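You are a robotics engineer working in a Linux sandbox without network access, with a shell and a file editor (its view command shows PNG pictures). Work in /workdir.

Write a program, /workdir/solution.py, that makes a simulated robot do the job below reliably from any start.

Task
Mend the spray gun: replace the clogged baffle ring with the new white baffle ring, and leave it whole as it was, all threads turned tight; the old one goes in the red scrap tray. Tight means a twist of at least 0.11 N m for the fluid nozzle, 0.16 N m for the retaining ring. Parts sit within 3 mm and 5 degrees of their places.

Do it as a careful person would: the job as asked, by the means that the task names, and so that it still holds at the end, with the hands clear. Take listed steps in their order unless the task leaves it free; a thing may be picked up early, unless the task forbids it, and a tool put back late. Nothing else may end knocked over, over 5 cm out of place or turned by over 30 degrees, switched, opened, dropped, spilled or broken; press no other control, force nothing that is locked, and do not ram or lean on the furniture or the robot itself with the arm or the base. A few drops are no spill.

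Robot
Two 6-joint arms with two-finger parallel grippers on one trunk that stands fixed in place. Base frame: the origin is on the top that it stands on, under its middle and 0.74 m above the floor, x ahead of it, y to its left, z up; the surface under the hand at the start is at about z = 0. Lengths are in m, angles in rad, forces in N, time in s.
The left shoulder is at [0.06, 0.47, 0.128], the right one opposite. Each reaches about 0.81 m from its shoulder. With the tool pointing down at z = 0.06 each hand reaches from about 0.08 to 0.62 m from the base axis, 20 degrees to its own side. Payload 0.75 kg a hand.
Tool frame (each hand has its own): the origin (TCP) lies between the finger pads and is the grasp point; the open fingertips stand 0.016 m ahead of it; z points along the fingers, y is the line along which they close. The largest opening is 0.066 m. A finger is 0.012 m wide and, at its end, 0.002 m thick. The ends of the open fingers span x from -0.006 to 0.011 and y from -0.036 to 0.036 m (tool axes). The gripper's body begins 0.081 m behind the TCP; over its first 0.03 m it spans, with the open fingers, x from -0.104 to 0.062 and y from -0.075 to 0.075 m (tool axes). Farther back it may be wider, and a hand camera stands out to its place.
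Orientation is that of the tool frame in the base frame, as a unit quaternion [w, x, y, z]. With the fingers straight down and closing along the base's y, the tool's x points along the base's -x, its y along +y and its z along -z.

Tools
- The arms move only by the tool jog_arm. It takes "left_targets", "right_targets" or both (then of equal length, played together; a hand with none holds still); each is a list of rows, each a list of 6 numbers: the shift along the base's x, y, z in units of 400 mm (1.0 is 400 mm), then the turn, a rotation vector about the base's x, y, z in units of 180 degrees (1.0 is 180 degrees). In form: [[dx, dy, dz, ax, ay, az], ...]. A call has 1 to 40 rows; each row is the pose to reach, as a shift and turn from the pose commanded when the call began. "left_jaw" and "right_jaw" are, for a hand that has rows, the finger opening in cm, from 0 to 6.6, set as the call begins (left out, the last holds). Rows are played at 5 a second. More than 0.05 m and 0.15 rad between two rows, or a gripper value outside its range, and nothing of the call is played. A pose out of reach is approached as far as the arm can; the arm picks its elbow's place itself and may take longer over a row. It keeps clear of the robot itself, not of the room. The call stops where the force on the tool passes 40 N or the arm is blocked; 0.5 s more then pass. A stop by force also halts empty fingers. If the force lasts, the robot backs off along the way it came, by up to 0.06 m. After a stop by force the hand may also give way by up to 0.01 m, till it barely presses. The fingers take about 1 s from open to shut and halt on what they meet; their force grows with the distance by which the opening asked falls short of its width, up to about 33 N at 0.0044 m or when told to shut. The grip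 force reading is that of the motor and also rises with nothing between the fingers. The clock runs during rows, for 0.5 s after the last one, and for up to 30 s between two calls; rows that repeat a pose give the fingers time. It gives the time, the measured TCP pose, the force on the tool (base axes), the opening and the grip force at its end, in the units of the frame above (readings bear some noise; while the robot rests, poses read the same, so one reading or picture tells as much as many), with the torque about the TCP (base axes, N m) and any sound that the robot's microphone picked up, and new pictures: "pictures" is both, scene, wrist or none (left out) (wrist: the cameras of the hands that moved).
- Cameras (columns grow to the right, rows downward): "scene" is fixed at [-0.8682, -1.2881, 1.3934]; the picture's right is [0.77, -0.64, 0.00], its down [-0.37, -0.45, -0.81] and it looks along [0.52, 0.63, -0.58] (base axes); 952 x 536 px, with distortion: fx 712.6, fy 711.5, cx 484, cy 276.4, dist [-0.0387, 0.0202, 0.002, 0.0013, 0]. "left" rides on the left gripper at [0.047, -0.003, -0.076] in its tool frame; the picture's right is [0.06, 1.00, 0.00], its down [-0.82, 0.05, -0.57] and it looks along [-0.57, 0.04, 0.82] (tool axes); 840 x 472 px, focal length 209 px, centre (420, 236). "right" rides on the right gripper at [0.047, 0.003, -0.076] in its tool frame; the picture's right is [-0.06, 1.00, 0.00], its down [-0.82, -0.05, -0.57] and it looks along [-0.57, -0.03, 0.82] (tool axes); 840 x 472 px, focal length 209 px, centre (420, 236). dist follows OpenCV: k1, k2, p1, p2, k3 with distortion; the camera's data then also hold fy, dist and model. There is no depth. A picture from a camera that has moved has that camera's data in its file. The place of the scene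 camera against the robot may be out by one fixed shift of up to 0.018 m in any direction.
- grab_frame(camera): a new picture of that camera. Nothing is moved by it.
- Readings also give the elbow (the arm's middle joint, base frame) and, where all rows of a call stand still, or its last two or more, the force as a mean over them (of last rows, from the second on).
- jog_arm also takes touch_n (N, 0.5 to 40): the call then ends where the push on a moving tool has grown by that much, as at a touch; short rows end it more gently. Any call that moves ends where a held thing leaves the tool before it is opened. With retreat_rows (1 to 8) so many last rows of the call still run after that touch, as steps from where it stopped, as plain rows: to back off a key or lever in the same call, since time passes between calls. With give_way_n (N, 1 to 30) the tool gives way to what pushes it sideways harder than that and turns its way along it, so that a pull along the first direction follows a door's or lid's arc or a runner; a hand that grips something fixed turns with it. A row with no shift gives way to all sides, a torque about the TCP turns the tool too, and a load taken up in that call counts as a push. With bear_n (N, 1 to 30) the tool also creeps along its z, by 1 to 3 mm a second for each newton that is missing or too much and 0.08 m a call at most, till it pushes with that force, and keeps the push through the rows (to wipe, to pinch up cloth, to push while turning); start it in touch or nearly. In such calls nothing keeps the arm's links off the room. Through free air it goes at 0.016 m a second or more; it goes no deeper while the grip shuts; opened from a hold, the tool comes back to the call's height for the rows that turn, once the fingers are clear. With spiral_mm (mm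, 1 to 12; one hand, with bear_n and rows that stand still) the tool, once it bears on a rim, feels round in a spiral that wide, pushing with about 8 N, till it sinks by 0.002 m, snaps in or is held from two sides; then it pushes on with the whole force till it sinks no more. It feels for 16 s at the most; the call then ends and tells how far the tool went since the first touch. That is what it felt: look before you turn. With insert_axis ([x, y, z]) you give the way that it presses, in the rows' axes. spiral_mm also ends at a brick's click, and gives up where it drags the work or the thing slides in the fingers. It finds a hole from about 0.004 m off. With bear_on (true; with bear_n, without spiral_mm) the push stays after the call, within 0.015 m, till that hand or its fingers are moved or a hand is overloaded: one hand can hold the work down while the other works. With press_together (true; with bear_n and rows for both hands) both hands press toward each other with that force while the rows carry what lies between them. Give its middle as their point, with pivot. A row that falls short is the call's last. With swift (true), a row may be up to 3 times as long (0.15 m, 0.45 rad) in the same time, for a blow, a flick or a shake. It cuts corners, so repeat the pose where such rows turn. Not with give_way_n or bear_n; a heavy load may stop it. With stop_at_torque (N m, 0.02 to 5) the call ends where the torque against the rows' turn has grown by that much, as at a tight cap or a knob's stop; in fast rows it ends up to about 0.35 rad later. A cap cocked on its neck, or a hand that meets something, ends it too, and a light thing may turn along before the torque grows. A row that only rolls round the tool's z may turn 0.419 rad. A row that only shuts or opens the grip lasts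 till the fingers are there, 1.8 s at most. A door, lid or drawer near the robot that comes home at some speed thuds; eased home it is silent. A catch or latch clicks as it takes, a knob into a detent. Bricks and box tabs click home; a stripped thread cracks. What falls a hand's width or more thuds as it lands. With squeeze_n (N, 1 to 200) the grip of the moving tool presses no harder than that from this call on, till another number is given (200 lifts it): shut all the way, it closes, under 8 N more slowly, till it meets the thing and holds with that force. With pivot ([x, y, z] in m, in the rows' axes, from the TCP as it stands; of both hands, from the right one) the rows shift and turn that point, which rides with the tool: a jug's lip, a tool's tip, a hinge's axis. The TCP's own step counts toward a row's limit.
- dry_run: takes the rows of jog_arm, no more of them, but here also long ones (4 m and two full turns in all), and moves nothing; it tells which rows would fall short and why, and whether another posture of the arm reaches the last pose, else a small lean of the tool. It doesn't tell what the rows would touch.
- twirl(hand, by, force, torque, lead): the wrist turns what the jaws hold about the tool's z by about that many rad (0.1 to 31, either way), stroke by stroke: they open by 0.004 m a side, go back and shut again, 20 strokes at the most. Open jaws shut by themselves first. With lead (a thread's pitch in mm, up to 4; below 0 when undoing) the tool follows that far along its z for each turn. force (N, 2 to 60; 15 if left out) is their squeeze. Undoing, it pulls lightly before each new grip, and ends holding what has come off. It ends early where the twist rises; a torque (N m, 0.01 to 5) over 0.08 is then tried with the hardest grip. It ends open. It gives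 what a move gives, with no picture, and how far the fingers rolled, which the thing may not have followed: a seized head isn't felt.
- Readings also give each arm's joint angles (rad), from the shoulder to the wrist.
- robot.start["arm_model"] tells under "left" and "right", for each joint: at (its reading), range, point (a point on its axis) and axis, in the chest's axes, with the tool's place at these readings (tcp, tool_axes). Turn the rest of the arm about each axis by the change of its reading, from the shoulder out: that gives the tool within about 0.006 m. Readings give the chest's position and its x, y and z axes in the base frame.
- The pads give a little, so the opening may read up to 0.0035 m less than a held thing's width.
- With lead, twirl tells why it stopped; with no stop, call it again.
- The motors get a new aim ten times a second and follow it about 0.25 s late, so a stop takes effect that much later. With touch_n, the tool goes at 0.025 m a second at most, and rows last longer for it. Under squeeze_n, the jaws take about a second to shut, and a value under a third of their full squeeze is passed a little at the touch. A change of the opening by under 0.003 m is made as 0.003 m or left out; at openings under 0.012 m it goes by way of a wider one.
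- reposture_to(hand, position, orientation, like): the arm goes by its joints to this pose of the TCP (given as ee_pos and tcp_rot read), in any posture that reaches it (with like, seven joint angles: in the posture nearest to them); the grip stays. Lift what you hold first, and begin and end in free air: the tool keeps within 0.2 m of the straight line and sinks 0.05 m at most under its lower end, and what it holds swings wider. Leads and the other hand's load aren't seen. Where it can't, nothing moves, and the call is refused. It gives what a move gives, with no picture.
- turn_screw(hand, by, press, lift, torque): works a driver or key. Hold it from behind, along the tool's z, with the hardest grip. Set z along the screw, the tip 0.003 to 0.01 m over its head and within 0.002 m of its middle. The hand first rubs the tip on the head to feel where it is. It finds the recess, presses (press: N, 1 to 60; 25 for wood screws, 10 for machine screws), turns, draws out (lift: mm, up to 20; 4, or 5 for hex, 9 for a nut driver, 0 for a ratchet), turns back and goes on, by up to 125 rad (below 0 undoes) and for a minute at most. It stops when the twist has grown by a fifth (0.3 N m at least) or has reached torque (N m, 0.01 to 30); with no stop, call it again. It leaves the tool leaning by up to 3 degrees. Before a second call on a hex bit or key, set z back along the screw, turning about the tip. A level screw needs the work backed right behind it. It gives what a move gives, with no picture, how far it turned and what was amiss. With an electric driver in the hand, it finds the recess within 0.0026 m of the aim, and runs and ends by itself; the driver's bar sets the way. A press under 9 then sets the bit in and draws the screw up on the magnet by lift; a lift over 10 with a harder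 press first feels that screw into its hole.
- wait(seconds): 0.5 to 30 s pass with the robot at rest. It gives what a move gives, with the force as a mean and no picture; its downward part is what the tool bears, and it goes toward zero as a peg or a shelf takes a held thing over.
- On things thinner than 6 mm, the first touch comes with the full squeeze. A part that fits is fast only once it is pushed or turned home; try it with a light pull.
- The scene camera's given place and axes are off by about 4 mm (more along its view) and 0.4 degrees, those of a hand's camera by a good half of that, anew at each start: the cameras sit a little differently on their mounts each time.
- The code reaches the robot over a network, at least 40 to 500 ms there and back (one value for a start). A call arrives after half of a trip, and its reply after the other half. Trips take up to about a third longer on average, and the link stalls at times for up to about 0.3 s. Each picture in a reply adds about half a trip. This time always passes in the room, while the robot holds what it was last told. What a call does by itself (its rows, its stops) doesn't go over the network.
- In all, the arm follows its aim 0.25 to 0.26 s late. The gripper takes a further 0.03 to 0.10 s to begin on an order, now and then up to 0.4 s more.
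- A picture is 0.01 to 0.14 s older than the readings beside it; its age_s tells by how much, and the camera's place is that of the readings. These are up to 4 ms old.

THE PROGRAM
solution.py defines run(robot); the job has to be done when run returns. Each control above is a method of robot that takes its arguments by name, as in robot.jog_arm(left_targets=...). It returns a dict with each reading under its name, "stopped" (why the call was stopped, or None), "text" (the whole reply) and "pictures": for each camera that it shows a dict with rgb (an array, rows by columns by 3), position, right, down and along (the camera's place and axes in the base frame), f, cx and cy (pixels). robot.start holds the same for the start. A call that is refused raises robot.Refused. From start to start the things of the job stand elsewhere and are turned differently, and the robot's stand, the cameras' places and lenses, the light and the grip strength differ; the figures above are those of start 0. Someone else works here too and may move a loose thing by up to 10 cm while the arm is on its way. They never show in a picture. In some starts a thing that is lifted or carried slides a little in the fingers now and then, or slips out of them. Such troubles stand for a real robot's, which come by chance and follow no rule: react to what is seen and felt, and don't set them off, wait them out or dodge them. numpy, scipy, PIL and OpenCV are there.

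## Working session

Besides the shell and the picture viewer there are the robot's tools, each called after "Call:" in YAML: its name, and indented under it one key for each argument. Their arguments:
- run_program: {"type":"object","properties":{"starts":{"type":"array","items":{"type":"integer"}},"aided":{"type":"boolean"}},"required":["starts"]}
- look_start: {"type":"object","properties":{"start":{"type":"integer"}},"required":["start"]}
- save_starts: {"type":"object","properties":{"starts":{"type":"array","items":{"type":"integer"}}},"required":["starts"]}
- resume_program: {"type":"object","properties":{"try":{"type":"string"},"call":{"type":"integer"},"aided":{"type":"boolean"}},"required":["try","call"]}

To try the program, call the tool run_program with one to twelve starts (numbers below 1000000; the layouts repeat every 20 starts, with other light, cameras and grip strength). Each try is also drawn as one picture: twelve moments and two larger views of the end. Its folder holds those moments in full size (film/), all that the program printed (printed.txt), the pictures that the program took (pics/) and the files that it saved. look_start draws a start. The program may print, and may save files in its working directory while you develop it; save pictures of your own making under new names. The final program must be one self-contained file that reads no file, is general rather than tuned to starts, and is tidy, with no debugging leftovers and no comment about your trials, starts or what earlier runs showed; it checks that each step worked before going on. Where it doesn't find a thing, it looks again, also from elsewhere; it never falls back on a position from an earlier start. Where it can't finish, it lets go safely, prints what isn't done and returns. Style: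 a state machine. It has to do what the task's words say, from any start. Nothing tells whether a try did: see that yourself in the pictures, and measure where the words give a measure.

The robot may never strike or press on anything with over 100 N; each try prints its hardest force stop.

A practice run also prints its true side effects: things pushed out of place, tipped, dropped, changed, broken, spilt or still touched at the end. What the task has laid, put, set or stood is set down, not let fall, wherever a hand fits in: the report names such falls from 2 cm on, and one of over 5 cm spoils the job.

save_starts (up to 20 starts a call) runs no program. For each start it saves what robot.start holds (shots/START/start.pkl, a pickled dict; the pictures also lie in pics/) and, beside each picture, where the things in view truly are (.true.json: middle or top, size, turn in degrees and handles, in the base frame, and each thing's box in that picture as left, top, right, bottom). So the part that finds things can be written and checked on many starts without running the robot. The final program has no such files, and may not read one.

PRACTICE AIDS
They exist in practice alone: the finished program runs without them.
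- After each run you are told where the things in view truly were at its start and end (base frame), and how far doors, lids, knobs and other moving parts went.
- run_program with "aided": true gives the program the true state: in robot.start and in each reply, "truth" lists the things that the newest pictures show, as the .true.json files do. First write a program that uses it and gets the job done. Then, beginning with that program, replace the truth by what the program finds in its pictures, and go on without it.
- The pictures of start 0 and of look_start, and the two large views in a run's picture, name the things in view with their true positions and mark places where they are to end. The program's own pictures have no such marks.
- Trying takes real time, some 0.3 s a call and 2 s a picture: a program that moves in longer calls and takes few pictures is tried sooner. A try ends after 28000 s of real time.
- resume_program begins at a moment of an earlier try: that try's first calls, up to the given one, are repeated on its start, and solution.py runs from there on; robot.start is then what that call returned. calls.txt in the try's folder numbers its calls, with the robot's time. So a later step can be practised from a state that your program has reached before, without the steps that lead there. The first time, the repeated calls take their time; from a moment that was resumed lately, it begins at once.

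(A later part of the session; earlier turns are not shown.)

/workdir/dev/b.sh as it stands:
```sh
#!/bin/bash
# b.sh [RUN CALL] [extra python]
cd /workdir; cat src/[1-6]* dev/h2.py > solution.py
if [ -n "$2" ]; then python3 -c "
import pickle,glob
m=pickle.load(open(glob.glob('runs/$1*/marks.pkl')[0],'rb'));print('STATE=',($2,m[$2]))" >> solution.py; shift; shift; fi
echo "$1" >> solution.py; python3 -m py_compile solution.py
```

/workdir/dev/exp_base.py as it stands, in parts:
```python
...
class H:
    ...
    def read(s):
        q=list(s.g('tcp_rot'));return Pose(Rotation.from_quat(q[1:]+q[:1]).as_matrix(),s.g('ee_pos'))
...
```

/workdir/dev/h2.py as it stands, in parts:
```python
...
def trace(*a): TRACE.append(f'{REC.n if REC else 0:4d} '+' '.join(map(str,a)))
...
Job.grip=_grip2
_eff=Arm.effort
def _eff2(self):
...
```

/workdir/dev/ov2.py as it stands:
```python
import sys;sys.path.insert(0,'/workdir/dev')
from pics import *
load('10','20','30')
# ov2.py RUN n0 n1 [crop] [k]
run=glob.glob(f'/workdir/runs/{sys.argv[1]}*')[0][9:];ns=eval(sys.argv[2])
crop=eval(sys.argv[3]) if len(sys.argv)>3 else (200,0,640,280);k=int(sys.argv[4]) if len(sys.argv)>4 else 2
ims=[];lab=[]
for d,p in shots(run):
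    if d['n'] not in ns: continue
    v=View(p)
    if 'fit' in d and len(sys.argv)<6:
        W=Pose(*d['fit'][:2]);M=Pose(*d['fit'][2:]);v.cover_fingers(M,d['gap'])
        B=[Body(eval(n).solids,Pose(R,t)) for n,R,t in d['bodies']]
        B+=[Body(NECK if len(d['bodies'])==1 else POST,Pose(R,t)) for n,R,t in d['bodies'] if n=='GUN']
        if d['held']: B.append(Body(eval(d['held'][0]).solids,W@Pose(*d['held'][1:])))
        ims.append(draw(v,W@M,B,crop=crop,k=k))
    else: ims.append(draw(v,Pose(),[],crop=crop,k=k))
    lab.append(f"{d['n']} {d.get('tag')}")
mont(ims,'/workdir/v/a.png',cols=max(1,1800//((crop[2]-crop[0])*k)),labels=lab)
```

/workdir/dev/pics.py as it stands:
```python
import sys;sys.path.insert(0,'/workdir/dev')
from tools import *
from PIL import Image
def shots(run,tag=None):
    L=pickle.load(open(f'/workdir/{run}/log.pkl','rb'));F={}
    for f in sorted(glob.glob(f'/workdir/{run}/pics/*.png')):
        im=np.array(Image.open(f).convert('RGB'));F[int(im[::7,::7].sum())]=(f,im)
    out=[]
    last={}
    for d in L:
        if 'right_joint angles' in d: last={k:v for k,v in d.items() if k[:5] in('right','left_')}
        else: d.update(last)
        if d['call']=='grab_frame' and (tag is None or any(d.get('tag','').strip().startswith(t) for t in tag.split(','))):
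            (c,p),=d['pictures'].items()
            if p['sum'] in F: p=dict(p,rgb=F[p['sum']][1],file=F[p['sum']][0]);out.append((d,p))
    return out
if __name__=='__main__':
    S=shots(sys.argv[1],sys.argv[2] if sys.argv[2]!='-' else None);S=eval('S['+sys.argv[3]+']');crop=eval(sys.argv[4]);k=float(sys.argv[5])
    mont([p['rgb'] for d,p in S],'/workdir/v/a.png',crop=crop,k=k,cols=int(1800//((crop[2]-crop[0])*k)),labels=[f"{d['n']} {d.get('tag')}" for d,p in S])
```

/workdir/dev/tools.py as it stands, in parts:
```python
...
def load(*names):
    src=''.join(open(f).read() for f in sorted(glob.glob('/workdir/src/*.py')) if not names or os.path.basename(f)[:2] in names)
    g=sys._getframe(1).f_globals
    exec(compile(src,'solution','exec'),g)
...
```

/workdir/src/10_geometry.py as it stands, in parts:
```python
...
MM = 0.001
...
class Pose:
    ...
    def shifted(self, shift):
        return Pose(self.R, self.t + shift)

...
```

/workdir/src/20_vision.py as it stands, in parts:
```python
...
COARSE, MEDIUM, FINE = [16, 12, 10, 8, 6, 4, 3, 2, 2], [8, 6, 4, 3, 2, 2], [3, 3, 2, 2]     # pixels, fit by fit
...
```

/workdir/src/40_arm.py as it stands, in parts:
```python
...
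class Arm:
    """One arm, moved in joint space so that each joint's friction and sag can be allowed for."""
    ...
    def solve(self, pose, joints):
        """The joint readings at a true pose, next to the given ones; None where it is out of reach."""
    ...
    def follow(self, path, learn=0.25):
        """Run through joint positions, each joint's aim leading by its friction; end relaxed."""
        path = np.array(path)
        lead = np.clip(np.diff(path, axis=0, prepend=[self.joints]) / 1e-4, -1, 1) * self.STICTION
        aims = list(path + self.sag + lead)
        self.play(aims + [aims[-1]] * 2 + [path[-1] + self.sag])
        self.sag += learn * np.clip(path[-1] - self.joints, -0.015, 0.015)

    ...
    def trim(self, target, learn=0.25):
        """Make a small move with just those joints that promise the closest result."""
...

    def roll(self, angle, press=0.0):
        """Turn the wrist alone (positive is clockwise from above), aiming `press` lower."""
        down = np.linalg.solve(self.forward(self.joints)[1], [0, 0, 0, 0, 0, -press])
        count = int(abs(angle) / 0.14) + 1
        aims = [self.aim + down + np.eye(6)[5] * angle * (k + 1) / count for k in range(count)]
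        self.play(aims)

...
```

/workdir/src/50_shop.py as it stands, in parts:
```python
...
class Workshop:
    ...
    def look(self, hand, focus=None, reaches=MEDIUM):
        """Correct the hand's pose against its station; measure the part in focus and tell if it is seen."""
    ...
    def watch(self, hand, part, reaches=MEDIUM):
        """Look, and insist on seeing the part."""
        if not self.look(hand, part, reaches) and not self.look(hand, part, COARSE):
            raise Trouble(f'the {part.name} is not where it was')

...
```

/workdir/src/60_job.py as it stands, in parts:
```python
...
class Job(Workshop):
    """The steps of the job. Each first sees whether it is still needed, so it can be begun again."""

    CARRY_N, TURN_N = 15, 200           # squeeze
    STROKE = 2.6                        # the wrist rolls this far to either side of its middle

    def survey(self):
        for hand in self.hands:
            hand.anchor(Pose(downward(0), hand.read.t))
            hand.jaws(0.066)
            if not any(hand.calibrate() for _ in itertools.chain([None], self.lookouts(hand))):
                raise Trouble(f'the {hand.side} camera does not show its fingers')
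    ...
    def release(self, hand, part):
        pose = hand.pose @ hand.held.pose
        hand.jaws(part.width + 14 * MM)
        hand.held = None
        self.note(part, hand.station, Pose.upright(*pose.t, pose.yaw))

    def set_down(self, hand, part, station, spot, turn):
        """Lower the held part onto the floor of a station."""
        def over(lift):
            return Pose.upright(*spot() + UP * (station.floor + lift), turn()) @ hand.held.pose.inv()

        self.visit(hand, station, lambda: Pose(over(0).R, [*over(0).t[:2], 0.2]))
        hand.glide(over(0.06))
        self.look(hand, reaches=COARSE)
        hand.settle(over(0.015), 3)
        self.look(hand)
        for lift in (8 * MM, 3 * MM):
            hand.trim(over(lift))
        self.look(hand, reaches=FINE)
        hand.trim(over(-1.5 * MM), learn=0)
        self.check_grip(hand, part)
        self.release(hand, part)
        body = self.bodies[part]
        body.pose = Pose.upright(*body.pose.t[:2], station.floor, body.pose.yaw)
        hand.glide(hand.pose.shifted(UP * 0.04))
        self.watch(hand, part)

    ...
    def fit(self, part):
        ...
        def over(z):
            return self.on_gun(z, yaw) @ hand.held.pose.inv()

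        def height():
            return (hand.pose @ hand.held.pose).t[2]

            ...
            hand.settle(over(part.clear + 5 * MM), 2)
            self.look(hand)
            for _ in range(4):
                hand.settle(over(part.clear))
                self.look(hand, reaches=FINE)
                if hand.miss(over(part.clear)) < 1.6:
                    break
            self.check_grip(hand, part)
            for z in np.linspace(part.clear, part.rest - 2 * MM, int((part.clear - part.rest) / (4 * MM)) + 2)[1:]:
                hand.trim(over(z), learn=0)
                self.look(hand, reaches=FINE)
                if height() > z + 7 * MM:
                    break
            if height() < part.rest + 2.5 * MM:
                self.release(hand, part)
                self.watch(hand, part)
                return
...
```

```bash
cd /workdir && sed -n 8,60p runs/027_start9/trace.txt | cut -c1-200; python3 - <<'E'
import pickle,numpy as np
np.set_printoptions(precision=1,suppress=True,linewidth=200)
L=pickle.load(open('runs/027_start9/log.pkl','rb'))
print([ (d['n'],d['right_wrist_force']) for d in L if 'right_wrist_force' in d and 685<d['n']<725])
E
```

```text
 685 r sight spray gun True [211.6 -30.3] -85 err[-2.5 -1.7  0.   0.   0.  -5.5] rel[ -7.7  -3.3 235.8] h-175  | held[ -6.9  -0.5 213.1] tl[-2.1 -0.4] in[ 2.   0.  22.8] 52/82 true [210. -21.] z215 y1
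 686 r look16  rel[ -1.8  -1.4 238. ] h-175 GUN46/67 CAP15/15 | held[ -1.4   1.2 215.3] tl[-0.7 -0. ] in[ 2.1  0.  22.8] 53/82 true [210. -21.] z215 y111 t1
 691 r look8  rel[  1.6  -3.1 222. ] h-175 GUN55/73 CAP14/14 | held[  1.5  -0.6 199.1] tl[-0.2  0.1] in[ 2.  -0.1 22.9] 57/82 true [209. -23.] z200 y111 t1
 693 r look3  rel[  0.5  -2.8 215.9] h-175 GUN58/73 CAP18/22 | held[  0.4  -0.2 193. ] tl[-0.  -0.2] in[ 2.1 -0.  22.9] 57/82 true [210. -22.] z194 y111 t1
 695 r look3  rel[ -1.1  -2.  213. ] h-175 GUN55/72 NOZ6/6 CAP20/32 | held[ -1.    0.4 190. ] tl[-0.2  0.1] in[ 2.   0.  23.1] 62/82 true [210. -20.] z191 y111 t1
 697 r look3  rel[  0.4  -2.8 207.5] h-175 GUN55/74 NOZ10/10 CAP11/38 | held[  0.6  -0.5 184.5] tl[-0.6  0.4] in[ 1.9 -0.  23. ] 71/82 true [210. -22.] z185 y111 t0
 699 r look3  rel[ -0.2  -2.3 204.6] h-175 GUN56/74 NOZ16/16 CAP24/46 | held[  0.   -0.3 181.4] tl[-0.8  1. ] in[ 1.6 -0.  23.2] 73/82 true [210. -21.] z182 y111 t0
 701 r look3  rel[ -0.8  -2.3 197.5] h-175 GUN53/73 NOZ16/16 CAP48/60 | held[ -1.    0.1 174.5] tl[0.  0.4] in[ 1.8 -0.1 23. ] 76/82 true [210. -20.] z176 y111 t1
 703 r look3  rel[  0.3  -2.6 197.5] h-175 GUN56/74 NOZ16/16 CAP46/61 | held[  0.3  -0.3 174.6] tl[-0.2  0.5] in[ 1.8 -0.1 23. ] 75/82 true [210. -22.] z176 y111 t1
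 705 r look3  rel[  0.   -2.5 191.1] h-175 GUN55/75 NOZ16/16 CAP53/65 | held[  0.   -0.1 168.3] tl[-0.3  0.5] in[ 1.9 -0.1 22.9] 78/82 true [210. -21.] z169 y111 t1
 707 r look3  rel[ -0.   -2.3 189.4] h-175 GUN56/75 NOZ16/16 CAP52/65 | held[  0.1   0.1 166.5] tl[-0.4  0.5] in[ 1.9 -0.1 22.9] 77/82 true [210. -21.] z168 y111 t1
 709 r look3  rel[ -0.2  -2.3 184.1] h-175 GUN55/75 NOZ16/16 CAP48/65 | held[ -0.1   0.3 161.5] tl[-0.4  0.1] in[ 2.2 -0.  22.6] 72/82 true [210. -21.] z163 y111 t0
 711 r look3  rel[ -0.7  -2.  181.1] h-175 GUN54/76 NOZ16/16 CAP32/45 | held[ -0.7   0.7 158.5] tl[-0.2 -0.3] in[ 2.2 -0.1 22.6] 69/82 true [210. -21.] z159 y111 t1
 713 r look3  rel[ -0.6  -1.8 181.2] h-175 GUN52/73 NOZ16/16 CAP35/46 | held[ -0.8   1.  158.7] tl[ 0.4 -0.7] in[ 2.3 -0.1 22.6] 69/82 true [210. -21.] z159 y111 t1
 715 r look3  rel[ -0.4  -1.9 180.6] h-175 GUN52/73 NOZ16/16 CAP36/45 | held[ -1.1   0.9 158.6] tl[ 1.4 -0.5] in[ 2.2 -0.2 22.1] 70/82 true [210. -21.] z159 y111 t1
 723 r look8  rel[ -0.7  -2.9 221.4] h-175 GUN56/72 CAP15/16 | held[ -1.2  -0.3 199.1] tl[0.9 0.3] in[ 2.  -0.2 22.3] 57/82 true [209. -21.] z200 y110 t1
 728 r look3  rel[  0.4  -2.9 216.1] h-175 GUN56/73 CAP19/21 | held[  0.5  -0.7 193.8] tl[-0.5  0.8] in[ 1.9 -0.2 22.4] 56/82 true [209. -23.] z195 y111 t1
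 732 r look3  rel[  0.2  -2.8 216.2] h-175 GUN57/73 CAP18/20 | held[  0.2  -0.4 194. ] tl[-0.4  0.7] in[ 1.9 -0.2 22.3] 54/82 true [209. -22.] z195 y111 t1
 734 r look3  rel[  0.4  -2.8 213.1] h-175 GUN58/74 NOZ3/4 CAP18/29 | held[  0.4  -0.4 190.8] tl[-0.5  0.6] in[ 2.  -0.2 22.3] 60/82 true [209. -22.] z192 y111 t1
 736 r look3  rel[  1.4  -3.1 206.5] h-175 GUN58/75 NOZ10/10 CAP10/35 | held[  1.5  -1.  184.1] tl[-0.8  1.1] in[ 1.8 -0.2 22.5] 69/82 true [209. -23.] z185 y111 t1
 738 r look3  rel[  1.   -2.9 206.8] h-175 GUN58/75 NOZ11/11 CAP16/39 | held[  1.2  -0.7 184.4] tl[-0.8  0.8] in[ 1.9 -0.2 22.4] 69/82 true [209. -23.] z185 y111 t1
 740 r look3  rel[ -0.4  -2.3 198.2] h-175 GUN53/73 NOZ16/16 CAP47/60 | held[ -0.7  -0.  175.8] tl[0.2 0.7] in[ 1.7 -0.2 22.5] 75/82 true [210. -21.] z177 y111 t0
 742 r look3  rel[  0.6  -2.7 198.2] h-175 GUN54/74 NOZ16/16 CAP38/58 | held[  0.4  -0.5 175.8] tl[-0.   0.9] in[ 1.7 -0.2 22.5] 75/82 true [210. -22.] z177 y111 t1
 744 r look3  rel[ -0.1  -2.2 194.8] h-175 GUN54/74 NOZ16/16 CAP52/64 | held[ -0.4   0.  172.4] tl[0.1 0.7] in[ 1.8 -0.2 22.4] 76/82 true [210. -22.] z174 y111 t0
 746 r look3  rel[  0.5  -2.5 188.1] h-175 GUN55/75 NOZ16/16 CAP55/66 | held[  0.3   0.2 166.1] tl[-0.1  0.3] in[ 2.2 -0.2 22.1] 74/82 true [210. -22.] z167 y111 t1
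 748 r look3  rel[  0.1  -2.3 183. ] h-175 GUN54/76 NOZ16/16 CAP50/61 | held[  0.2  -0.1 160.7] tl[-0.6  1. ] in[ 1.9 -0.1 22.4] 71/82 true [210. -22.] z162 y111 t1
 750 r look3  rel[  0.8  -2.5 180.3] h-175 GUN54/74 NOZ16/16 CAP35/45 | held[  0.5   0.4 158.5] tl[ 0.3 -0.5] in[ 2.5 -0.2 21.9] 69/82 true [210. -22.] z159 y111 t0
 752 r look3  rel[  0.3  -2.8 179.5] h-175 GUN55/74 NOZ16/16 CAP38/45 | held[  0.   -0.3 157.8] tl[0.3 1.4] in[ 2.1 -0.2 21.7] 70/82 true [209. -22.] z158 y111 t2
 754 r look3  rel[ -0.5  -3.4 177.1] h-175 GUN53/74 NOZ16/16 CAP34/43 | held[ -1.   -1.5 156.5] tl[1.3 5.8] in[ 1.4  0.  20.6] 69/80 true [209. -21.] z153 y112 t8
 762 r look8  rel[ -0.2  -3.7 220.3] h-175 GUN39/52 NOZ12/12 CAP39/44 | held[ -0.6   0.6 200.3] tl[ 0.7 -0.4] in[ 1.8 -0.1 20.3] 71/80 true [209. -21.] z199 y112 t2
 769 r look3  rel[  0.1  -4.  217.4] h-175 GUN40/52 NOZ12/12 CAP32/44 | held[  0.1   0.  197.3] tl[-0.3  0.2] in[ 1.7 -0.1 20.4] 75/81 true [209. -21.] z196 y112 t3
 772 r look3  rel[  0.2  -4.  213. ] h-175 GUN42/53 NOZ16/16 CAP26/48 | held[  0.3   0.1 193. ] tl[-0.3  0. ] in[ 1.8 -0.  20.3] 75/81 true [209. -22.] z191 y112 t3
 774 r look3  rel[ -0.1  -4.  212.5] h-175 GUN41/53 NOZ16/16 CAP23/48 | held[ -0.1   0.1 192.7] tl[-0.2  0.1] in[ 1.8 -0.  20.2] 74/81 true [209. -21.] z191 y112 t3
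 776 r look3  rel[  0.4  -4.3 204.9] h-175 GUN43/54 NOZ16/16 CAP33/60 | held[  0.4  -0.4 184.9] tl[-0.4  0.5] in[ 1.6 -0.1 20.4] 77/81 true [209. -22.] z184 y112 t3
 778 r look3  rel[ -0.1  -3.7 202.5] h-175 GUN42/54 NOZ16/16 CAP31/65 | held[  0.    0.2 182.4] tl[-0.7  0.6] in[ 1.5 -0.1 20.4] 77/81 true [209. -21.] z181 y112 t3
 780 r look3  rel[ -0.1  -3.5 196.9] h-174 GUN44/57 NOZ16/16 CAP50/68 | held[ -0.2   0.3 176.6] tl[-0.   0.6] in[ 1.3 -0.1 20.6] 76/81 true [209. -21.] z175 y112 t3
 782 r look3  rel[  0.8  -3.9 194.3] h-175 GUN43/58 NOZ16/16 CAP52/71 | held[  1.   -0.  174.3] tl[-0.7  0.5] in[ 1.6 -0.1 20.4] 75/81 true [209. -22.] z173 y112 t3
 784 r look3  rel[  0.8  -4.1 188.6] h-175 GUN42/60 NOZ16/16 CAP52/68 | held[  0.9  -0.3 168.3] tl[-0.6  0.7] in[ 1.4 -0.1 20.6] 78/81 true [209. -22.] z167 y112 t3
 786 r look3  rel[  0.9  -3.8 186.4] h-175 GUN43/60 NOZ16/16 CAP58/70 | held[  1.2   0.2 166.4] tl[-0.9  0.4] in[ 1.7 -0.  20.3] 76/80 true [209. -22.] z165 y112 t3
 788 r look3  rel[ -0.3  -4.4 182.6] h-175 GUN40/61 NOZ16/16 CAP55/67 | held[ -0.   -0.7 162.3] tl[-0.6  1. ] in[ 1.3 -0.  20.6] 79/81 true [209. -21.] z162 y112 t3
 790 r look3  rel[ -0.6  -3.2 179.6] h-174 GUN41/62 NOZ16/16 CAP41/50 | held[ -0.8   0.9 159.5] tl[0.3 0. ] in[ 1.5  0.  20.4] 74/81 true [210. -20.] z158 y112 t2
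 792 r look3  rel[ -0.3  -3.4 179.3] h-174 GUN44/62 NOZ12/16 CAP34/48 | held[ -0.3   0.5 159.1] tl[-0.2  0.5] in[ 1.5 -0.  20.5] 73/81 true [210. -22.] z158 y112 t3
 794 r look3  rel[ -0.3  -3.3 179.5] h-174 GUN43/64 NOZ16/16 CAP36/51 | held[ -0.8   0.9 159.6] tl[ 1.4 -0.7] in[ 1.6 -0.1 20.2] 73/80 true [210. -21.] z158 y112 t2
 802 r look8  rel[ -0.8  -4.4 220.3] h-175 GUN41/53 NOZ8/8 CAP32/38 | held[ -1.   -0.4 200.4] tl[0.1 0.4] in[ 1.6 -0.1 20.2] 73/80 true [208. -21.] z199 y112 t3
 805 r look3  rel[  0.7  -4.1 214.3] h-175 GUN40/53 NOZ11/16 CAP26/47 | held[  0.7   0.  194.6] tl[-0.2  0.1] in[ 1.9 -0.1 20.1] 75/80 true [209. -23.] z192 y112 t3
 810 r look3  rel[  0.1  -3.6 215.3] h-175 GUN41/52 NOZ15/16 CAP30/48 | held[  0.    0.4 195.4] tl[-0.   0.1] in[ 1.7 -0.1 20.2] 74/80 true [209. -22.] z193 y112 t3
 812 r look3  rel[ -0.2  -4.6 206.1] h-175 GUN43/55 NOZ16/16 CAP32/57 | held[ -0.2  -0.6 186.3] tl[-0.1  0.5] in[ 1.7 -0.1 20.2] 76/80 true [208. -22.] z185 y112 t3
 814 r look3  rel[  0.4  -3.9 206.1] h-175 GUN43/55 NOZ16/16 CAP33/61 | held[  0.3   0.  186.1] tl[-0.2  0.3] in[ 1.5 -0.1 20.3] 76/80 true [209. -22.] z185 y112 t3
 816 r look3  rel[ -0.6  -3.3 201.9] h-175 GUN43/54 NOZ16/16 CAP33/64 | held[ -0.5   0.4 181.8] tl[-0.5  0.6] in[ 1.4 -0.1 20.4] 76/80 true [210. -21.] z181 y112 t3
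 818 r look3  rel[ -1.   -3.2 195.1] h-175 GUN45/57 NOZ16/16 CAP56/73 | held[ -1.1   0.7 175.1] tl[0.1 0.4] in[ 1.5 -0.1 20.4] 73/80 true [210. -21.] z174 y112 t3
 820 r look3  rel[  0.6  -4.  194.8] h-175 GUN41/58 NOZ16/16 CAP52/70 | held[  0.6  -0.3 174.7] tl[-0.3  0.6] in[ 1.4 -0.1 20.4] 74/80 true [209. -23.] z174 y112 t3
 822 r look3  rel[  0.5  -4.3 190.9] h-175 GUN45/58 NOZ16/16 CAP49/67 | held[  0.7  -0.6 170.9] tl[-0.9  0.8] in[ 1.5 -0.1 20.3] 75/80 true [209. -23.] z170 y112 t3
 824 r look3  rel[ -0.7  -3.8 183.8] h-175 GUN43/62 NOZ16/16 CAP50/68 | held[ -0.8  -0.2 163.6] tl[0.2 0.7] in[ 1.3 -0.  20.5] 76/80 true [209. -21.] z162 y111 t3
[(687, [2.6, 7.4, 0.8]), (688, [-4.0, -11.4, -7.2]), (689, [-1.8, -6.4, -5.3]), (690, [1.4, 3.3, 0.6]), (692, [-0.9, -1.5, -3.4]), (694, [2.8, 12.0, 4.9]), (696, [-0.6, -0.9, -2.7]), (698, [2.6, 5.3, 1.7]), (700, [3.7, 14.2, 3.3]), (702, [-3.0, -6.6, -5.2]), (704, [1.9, 2.2, -1.5]), (706, [0.4, -2.2, -2.7]), (708, [-2.3, -6.3, -4.7]), (710, [0.8, 2.8, 2.2]), (712, [0.1, 0.7, 3.0]), (714, [-0.2, -0.8, 3.7]), (716, [2.2, 6.1, 1.7]), (717, [4.1, 9.8, 2.6]), (718, [0.0, -0.2, -0.9]), (719, [2.0, 7.8, 3.3]), (720, [-3.7, -8.8, -6.7]), (721, [2.1, 8.3, 3.7]), (722, [2.8, 10.8, 4.8]), (724, [2.8, 3.8, 2.1])]
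```

```bash
cd /workdir && python3 dev/ov2.py 027 '[709,711,715,750,752,754]' '(345,150,505,260)' 3 raw
```

```text
(no output)
```

View /workdir/v/a.png

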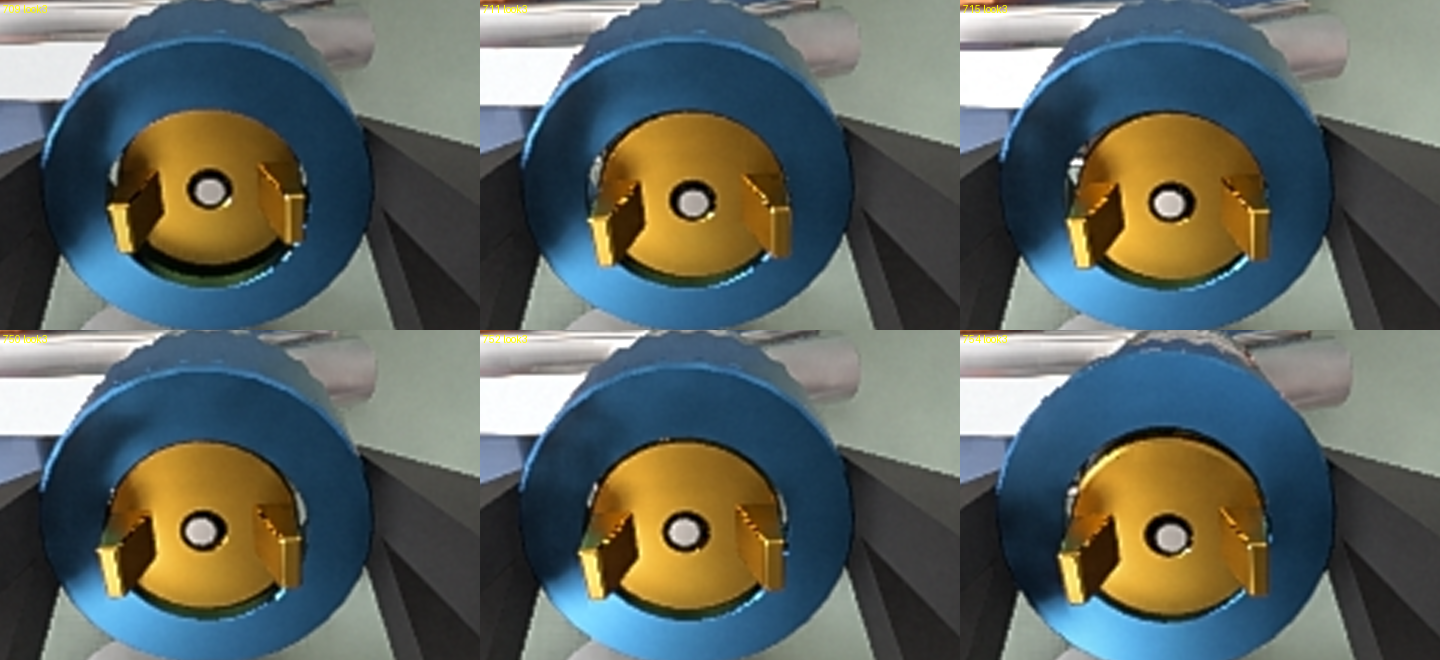

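```bash
cd /workdir && python3 - <<'E'
p='src/40_arm.py';s=open(p).read()
s=s.replace('''    def roll(self, angle, press=0.0):''','''    def stir(self, target, radius):
        """Spiral out from a pose and back to it."""
        shares = np.linspace(0, 1, 25)
        offsets = radius * np.sin(np.pi * shares) * np.exp(6j * np.pi * shares)
        path = [self.solve(target.shifted([offset.real, offset.imag, 0]), self.joints) for offset in offsets]
        if all(joints is not None for joints in path):
            self.follow(path, learn=0)

    def roll(self, angle, press=0.0):''')
open(p,'w').write(s)
p='src/60_job.py';s=open(p).read()
old=s[s.index("            for z in np.linspace(part.clear, part.rest - 2 * MM"):s.index("                self.release(hand, part)\n                self.watch(hand, part)")]
new='''            catches = 0
            while height() > part.rest + MM and catches < 4:
                before = height()
                hand.trim(over(max(before - 4 * MM, part.rest - 2 * MM)), learn=0)
                self.look(hand, reaches=FINE)
                if height() > before - 1.5 * MM:
                    hand.stir(over(height() - 2 * MM), (1 + 0.5 * catches) * MM)
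                    self.look(hand, reaches=FINE)
                catches = catches + 1 if height() > before - 1.5 * MM else 0
            if height() < part.rest + 2.5 * MM:
'''
s=s.replace(old,new).replace("CARRY_N, TURN_N = 15, 200","CARRY_N, TURN_N = 25, 200")
open(p,'w').write(s)
p='dev/h2.py';s=open(p).read()
s=s.replace("_eff=Arm.effort","""_stir=Arm.stir
def _stir2(self,t,r): trace('stir',r/MM);_stir(self,t,r)
Arm.stir=_stir2
_eff=Arm.effort""")
open(p,'w').write(s)
E
dev/b.sh 026 654
```

```text
(no output)
```

Call:
resume_program:
  try: "026_start9"
  call: 654
  aided: true

```text
start 9: the program ran to its end; ended at 1273 s after 288 calls; force stops 0; side effects: none; picture: runs/028_start9/film.png
truly, at the start (base frame, m): spray gun vice middle [0.196, 0.033, 0.083], turned -83.0 degrees; white baffle ring middle [0.27, -0.223, 0.019], turned -99.0 degrees; brass air cap middle [0.21, -0.021, 0.173], turned -83.0 degrees; fluid nozzle middle [0.21, -0.021, 0.167], turned -83.0 degrees; retaining ring middle [0.21, -0.021, 0.149], turned -83.0 degrees; red scrap tray inside top [0.232, 0.271, 0.004], turned -106.0 degrees; spray gun leaflet middle [0.496, -0.059, 0.133], turned -97.0 degrees; gun parts board middle [0.238, -0.293, 0.011], turned -99.0 degrees; red scrap tray middle [0.232, 0.271, 0.014], turned -106.0 degrees
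truly, at the end (base frame, m): spray gun vice middle [0.196, 0.033, 0.083], turned -83.0 degrees; brass air cap middle [0.21, -0.021, 0.172], turned -86.0 degrees; retaining ring middle [0.21, -0.021, 0.149], turned -78.0 degrees; clogged baffle ring middle [0.232, 0.269, 0.009], turned 106.0 degrees; red scrap tray inside top [0.232, 0.271, 0.004], turned -106.0 degrees; red scrap tray middle [0.232, 0.271, 0.014], turned -106.0 degrees; gun parts board middle [0.238, -0.293, 0.011], turned -99.0 degrees

END None 942 cpu 8
```

```bash
cd /workdir && sed -n '10,$p' runs/028_start9/trace.txt | cut -c1-200 | sed 's/rel\[[^]]*\] //'
```

```text
 683 r look8  h5 GUN54/79 CAP15/17 | held[  0.1  -0.2 198.2] tl[-0.   0.6] in[ 2.8 -0.  22. ] 59/82 true [210. -22.] z198 y-69 t1
 685 r look3  h6 GUN54/76 CAP18/19 | held[  0.1  -0.3 194.7] tl[-0.1  0.7] in[ 2.8  0.  21.9] 61/82 true [210. -21.] z194 y-69 t1
 687 r look3  h5 GUN56/79 NOZ3/3 CAP19/29 | held[ -0.3   0.  190.3] tl[-0.1  0.8] in[ 2.8  0.  21.9] 66/82 true [210. -21.] z190 y-69 t1
 689 r look3  h5 GUN58/80 NOZ7/7 CAP26/35 | held[  0.5  -0.3 187.6] tl[-0.3  0.8] in[ 2.7  0.  22. ] 70/82 true [210. -22.] z187 y-69 t1
 691 r look3  h5 GUN54/78 NOZ11/11 CAP29/40 | held[  0.7  -0.4 184.5] tl[-0.9  1.1] in[ 2.8  0.  21.9] 76/82 true [210. -22.] z184 y-69 t2
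 693 r look3  h5 GUN55/74 NOZ16/16 CAP39/46 | held[ -1.    0.9 178.5] tl[ 0.5 -0.2] in[ 2.4  0.  22.1] 73/82 true [210. -20.] z179 y-69 t1
 695 r look3  h5 GUN57/78 NOZ16/16 CAP50/59 | held[  1.2  -0.8 175.7] tl[-0.5  0.9] in[ 2.7  0.  21.9] 74/82 true [210. -23.] z175 y-69 t2
 697 r look3  h5 GUN54/77 NOZ16/16 CAP62/64 | held[  0.   -0.3 171.8] tl[-0.2  0.6] in[ 2.7  0.  21.9] 76/82 true [210. -21.] z171 y-69 t1
 699 r look3  h5 GUN51/75 NOZ16/16 CAP57/65 | held[ -0.4   0.3 169.8] tl[-0.4  0.7] in[ 2.6  0.1 21.9] 76/82 true [210. -21.] z170 y-69 t1
 701 r look3  h5 GUN50/70 NOZ16/16 CAP54/63 | held[ -0.9   0.5 169.4] tl[0.7 0.1] in[ 2.6  0.1 22. ] 74/82 true [210. -21.] z170 y-69 t1
 701 stir 1.0
 703 r look3  h5 GUN53/75 NOZ16/16 CAP53/69 | held[ -0.8  -1.4 170.2] tl[ 0.1 -0. ] in[ 2.7  0.1 21.8] 78/82 true [209. -21.] z170 y-69 t0
 705 r look3  h5 GUN58/78 NOZ16/16 CAP55/66 | held[ -0.2  -0.2 168.7] tl[-0.2 -0.1] in[ 2.7  0.1 21.8] 76/82 true [210. -22.] z169 y-69 t1
 707 r look3  h5 GUN57/76 NOZ16/16 CAP63/69 | held[ -0.9  -0.7 167.1] tl[-0.2  0.1] in[ 2.8  0.1 21.7] 76/82 true [210. -21.] z167 y-69 t1
 709 r look3  h5 GUN59/77 NOZ16/16 CAP58/66 | held[  0.9  -0.5 165.8] tl[-0.6 -0.2] in[ 2.5  0.  22. ] 77/82 true [210. -22.] z166 y-69 t1
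 709 stir 1.0
 711 r look3  h5 GUN51/70 NOZ16/16 CAP58/68 | held[ -1.2  -1.  165.7] tl[0.3 0.4] in[ 2.8  0.1 21.8] 77/82 true [209. -20.] z166 y-69 t1
 713 r look3  h5 GUN56/75 NOZ16/16 CAP58/65 | held[  0.5  -0.2 162.3] tl[-0.5  0.5] in[ 2.9  0.1 21.7] 76/82 true [210. -22.] z162 y-69 t1
 715 r look3  h5 GUN54/73 NOZ16/16 CAP54/61 | held[  0.9  -0.4 160.5] tl[-0.8  0.9] in[ 3.   0.1 21.6] 71/82 true [210. -22.] z160 y-69 t2
 717 r look3  h5 GUN57/76 NOZ13/16 CAP50/57 | held[ -0.3   0.2 158.7] tl[0.6 0.1] in[ 2.9  0.1 21.7] 70/82 true [211. -21.] z159 y-69 t0
 719 r look3  h5 GUN56/75 NOZ13/16 CAP45/52 | held[ -0.3  -0.  158.3] tl[0.5 0.2] in[ 2.9  0.1 21.7] 70/82 true [210. -21.] z159 y-69 t0
 719 stir 1.0
 721 r look3  h5 GUN58/77 NOZ13/16 CAP36/47 | held[ -0.7  -1.  157.9] tl[0.1 0.5] in[ 3.1  0.  21.6] 68/82 true [209. -20.] z158 y-69 t1
 723 r look3  h5 GUN59/76 NOZ16/16 CAP35/41 | held[  0.5  -0.7 154.2] tl[-0.8  0.5] in[ 2.8 -0.  21.9] 57/82 true [210. -22.] z154 y-69 t1
 725 r look3  h5 GUN56/77 NOZ16/16 CAP32/40 | held[  0.6  -0.3 152.6] tl[-1.1  0.1] in[ 2.8  0.1 22. ] 55/82 true [210. -22.] z152 y-69 t2
 727 r look3  h6 GUN55/77 NOZ13/16 CAP28/37 | held[  0.   -0.1 150.3] tl[-1.2  0.1] in[ 2.7 -0.  22.1] 51/82 true [210. -21.] z150 y-69 t2
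 729 r look3  h5 GUN55/82 NOZ13/16 CAP25/33 | held[ -0.3   0.  146.7] tl[ 0.  -0.6] in[ 2.7  0.1 22. ] 42/82 true [210. -21.] z147 y-69 t1
 731 r look3  h5 GUN56/78 NOZ12/16 CAP25/31 | held[ -0.6   0.1 144.7] tl[-0.1 -0.2] in[ 2.8  0.1 22.1] 33/82 true [210. -21.] z146 y-69 t1
 733 r look3  h5 GUN55/75 NOZ14/14 CAP23/25 | held[ -0.2  -0.2 142.6] tl[-0.7  0.4] in[ 2.8  0.2 22.3] 34/82 true [210. -21.] z143 y-69 t1
 735 r look8 True h5 GUN56/79 NOZ16/16 CAP75/86 RIN43/52 | ring[ -0.   -0.2 140.7] true [210. -21.] z142 y-69 t0
 735 == tighten the ring
 737 r look16 True h5 GUN57/78 NOZ16/16 CAP74/86 RIN44/52 | ring[ -0.   -0.2 140.7] true [210. -21.] z142 y-69 t0
 739 r look8 True h-141 GUN59/80 NOZ14/16 CAP67/95 RIN31/54 | ring[ -0.   -0.1 140.8] true [210. -21.] z142 y-69 t0
 744 r look3 True h-141 GUN59/77 NOZ13/16 CAP67/95 RIN31/53 | ring[ -0.   -0.1 140.7] true [210. -21.] z142 y-69 t0
 745 grip retaining ring 44.8
 747 eff -3 6 7 9 10 9 6 2 8 7 9 8 5 7 9 7 6 8 3 5 4 3 5 6 7 5 6 6 3 2 3 5 3 8 6 6 3 7 7 8
 789 r look8 True h-81 GUN41/42 NOZ12/13 CAP65/74 RIN43/53 | ring[ -0.   -0.1 139.5] true [210. -21.] z141 y-6 t0
 791 r look8 True h-140 GUN59/76 NOZ16/16 CAP67/95 RIN30/52 | ring[ -0.   -0.2 139.4] true [210. -21.] z141 y-6 t0
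 796 r look3 True h-140 GUN57/77 NOZ14/16 CAP68/95 RIN28/51 | ring[  0.   -0.2 139.4] true [210. -21.] z141 y-6 t0
 797 grip retaining ring 44.5
 799 eff 8 7 5 4 8 4 9 4 5 3 8 5 7 5 8 9 6 7 5 8 6 6 2 8 8 3 8 4 5 5 2 3 3 4 5 6 4 8 6 6
 841 r look8 True h-80 GUN40/41 NOZ13/13 CAP63/74 RIN43/53 | ring[ -0.   -0.1 138.3] true [210. -21.] z140 y55 t0
 843 r look8 True h-141 GUN59/76 NOZ16/16 CAP67/95 RIN29/51 | ring[ -0.   -0.2 138.2] true [210. -21.] z140 y55 t0
 846 r look3 True h-141 GUN58/77 NOZ13/16 CAP69/95 RIN29/53 | ring[ -0.1  -0.1 138.3] true [210. -21.] z140 y55 t0
 848 r look3 True h-141 GUN57/75 NOZ14/16 CAP67/95 RIN30/51 | ring[ -0.   -0.2 138.2] true [210. -21.] z140 y55 t0
 849 r look3 True h-141 GUN57/76 NOZ16/16 CAP66/95 RIN29/51 | ring[ -0.   -0.2 138.2] true [210. -21.] z140 y55 t0
 850 grip retaining ring 44.5
 852 eff 5 7 8 5 6 6 4 5 4 5 11 8 5 6 9 8 7 7 8 9 5 8 7 2 9 4 4 4 5 2 2 2 4 1 3 3 2 6 0 6 6
 895 r look8 True h-83 GUN39/42 NOZ12/12 CAP73/88 RIN43/53 | ring[ -0.   -0.1 137. ] true [210. -21.] z138 y113 t0
 897 r look8 True h-140 GUN58/74 NOZ14/16 CAP68/95 RIN29/51 | ring[  0.   -0.2 137. ] true [210. -21.] z138 y113 t0
 903 r look3 True h-140 GUN56/76 NOZ13/16 CAP72/95 RIN29/51 | ring[ -0.   -0.2 136.9] true [210. -21.] z138 y113 t0
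 904 grip retaining ring 44.6
 906 eff 6 5 3 5 4 4 5 2 5 6 5 6 7 7 6 5 7 5 4 3 4 3 12 14 16 14 22 25 23 28 32 34
 940 r look8 True h26 GUN55/82 NOZ16/16 CAP83/94 RIN40/51 | ring[ -0.   -0.  135.6] true [210. -21.] z137 y-78 t0
 940 == clear the hands
```

```bash
cd /workdir && python3 - <<'E'
import pickle,numpy as np
L=pickle.load(open('runs/028_start9/log.pkl','rb'))
print([(d['n'],t['yaw']) for d in L for t in d.get('truth') or [] if t['name']=='brass air cap' and d['call']=='grab_frame'])
print([t for t in L[-5].get('truth') or []][:3]); print([d['truth'] for d in L if d['n']==940][0])
E
python3 - <<'E'
from PIL import Image
im=Image.open('/workdir/runs/028_start9/film.png');print(im.size)
E
```

```text
[(657, -83.0), (660, -83.0), (664, -83.0), (666, -83.0), (671, -83.0), (677, -83.0), (678, -83.0), (683, -83.0), (685, -83.0), (687, -83.0), (689, -83.0), (691, -83.0), (693, -83.0), (695, -83.0), (697, -83.0), (699, -83.0), (701, -83.0), (703, -84.0), (705, -84.0), (707, -84.0), (709, -84.0), (711, -85.0), (713, -85.0), (715, -85.0), (717, -85.0), (719, -85.0), (721, -86.0), (723, -86.0), (725, -86.0), (727, -86.0), (729, -86.0), (731, -86.0), (733, -86.0), (735, -86.0), (737, -86.0), (739, -86.0), (744, -86.0), (789, -86.0), (791, -86.0), (796, -86.0), (841, -86.0), (843, -86.0), (846, -86.0), (848, -86.0), (849, -86.0), (895, -86.0), (897, -86.0), (903, -86.0), (940, -86.0)]
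[{'name': 'spray gun vice', 'centre': [0.196, 0.033, 0.083], 'size': [0.19, 0.114, 0.165], 'yaw': -83.0, 'tilt': 0, 'foot_top_z': [0.0, 0.165], 'n': 938}, {'name': 'white baffle ring', 'centre': [0.21, -0.021, 0.149], 'size': [0.033, 0.033, 0.009], 'yaw': 7.0, 'tilt': 0, 'foot_top_z': [0.145, 0.154], 'n': 938}, {'name': 'brass air cap', 'centre': [0.21, -0.021, 0.172], 'size': [0.033, 0.033, 0.037], 'yaw': -86.0, 'tilt': 0, 'foot_top_z': [0.154, 0.191], 'n': 938}]
[{'name': 'spray gun vice', 'centre': [0.196, 0.033, 0.083], 'size': [0.19, 0.114, 0.165], 'yaw': -83.0, 'tilt': 0, 'foot_top_z': [0.0, 0.165], 'n': 940}, {'name': 'white baffle ring', 'centre': [0.21, -0.021, 0.149], 'size': [0.033, 0.033, 0.009], 'yaw': 7.0, 'tilt': 0, 'foot_top_z': [0.145, 0.154], 'n': 940}, {'name': 'brass air cap', 'centre': [0.21, -0.021, 0.172], 'size': [0.033, 0.033, 0.037], 'yaw': -86.0, 'tilt': 0, 'foot_top_z': [0.154, 0.191], 'n': 940}, {'name': 'fluid nozzle', 'centre': [0.21, -0.021, 0.167], 'size': [0.02, 0.02, 0.027], 'yaw': 93.0, 'tilt': 0, 'foot_top_z': [0.154, 0.181], 'n': 940}, {'name': 'retaining ring', 'centre': [0.21, -0.021, 0.149], 'size': [0.047, 0.047, 0.024], 'yaw': -78.0, 'tilt': 0, 'foot_top_z': [0.137, 0.161], 'n': 940}, {'name': 'clogged baffle ring', 'centre': [0.232, 0.269, 0.009], 'size': [0.033, 0.033, 0.009], 'yaw': 106.0, 'tilt': 0, 'foot_top_z': [0.004, 0.013], 'n': 940}, {'name': 'red scrap tray inside', 'top': [0.232, 0.271, 0.004], 'size': [0.124, 0.094], 'yaw': -106.0}, {'name': 'spray gun leaflet', 'centre': [0.496, -0.059, 0.133], 'size': [0.42, 0.193, 0.265], 'yaw': -97.0, 'tilt': 0, 'foot_top_z': [0.0, 0.265], 'n': 940}, {'name': 'gun parts board', 'centre': [0.238, -0.293, 0.011], 'size': [0.22, 0.12, 0.021], 'yaw': -99.0, 'tilt': 0, 'foot_top_z':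 [0.0, 0.021], 'n': 940}, {'name': 'red scrap tray', 'centre': [0.232, 0.271, 0.014], 'size': [0.13, 0.1, 0.028], 'yaw': -106.0, 'tilt': 0, 'foot_top_z': [0.0, 0.028], 'n': 940}]
(1280, 1000)
```

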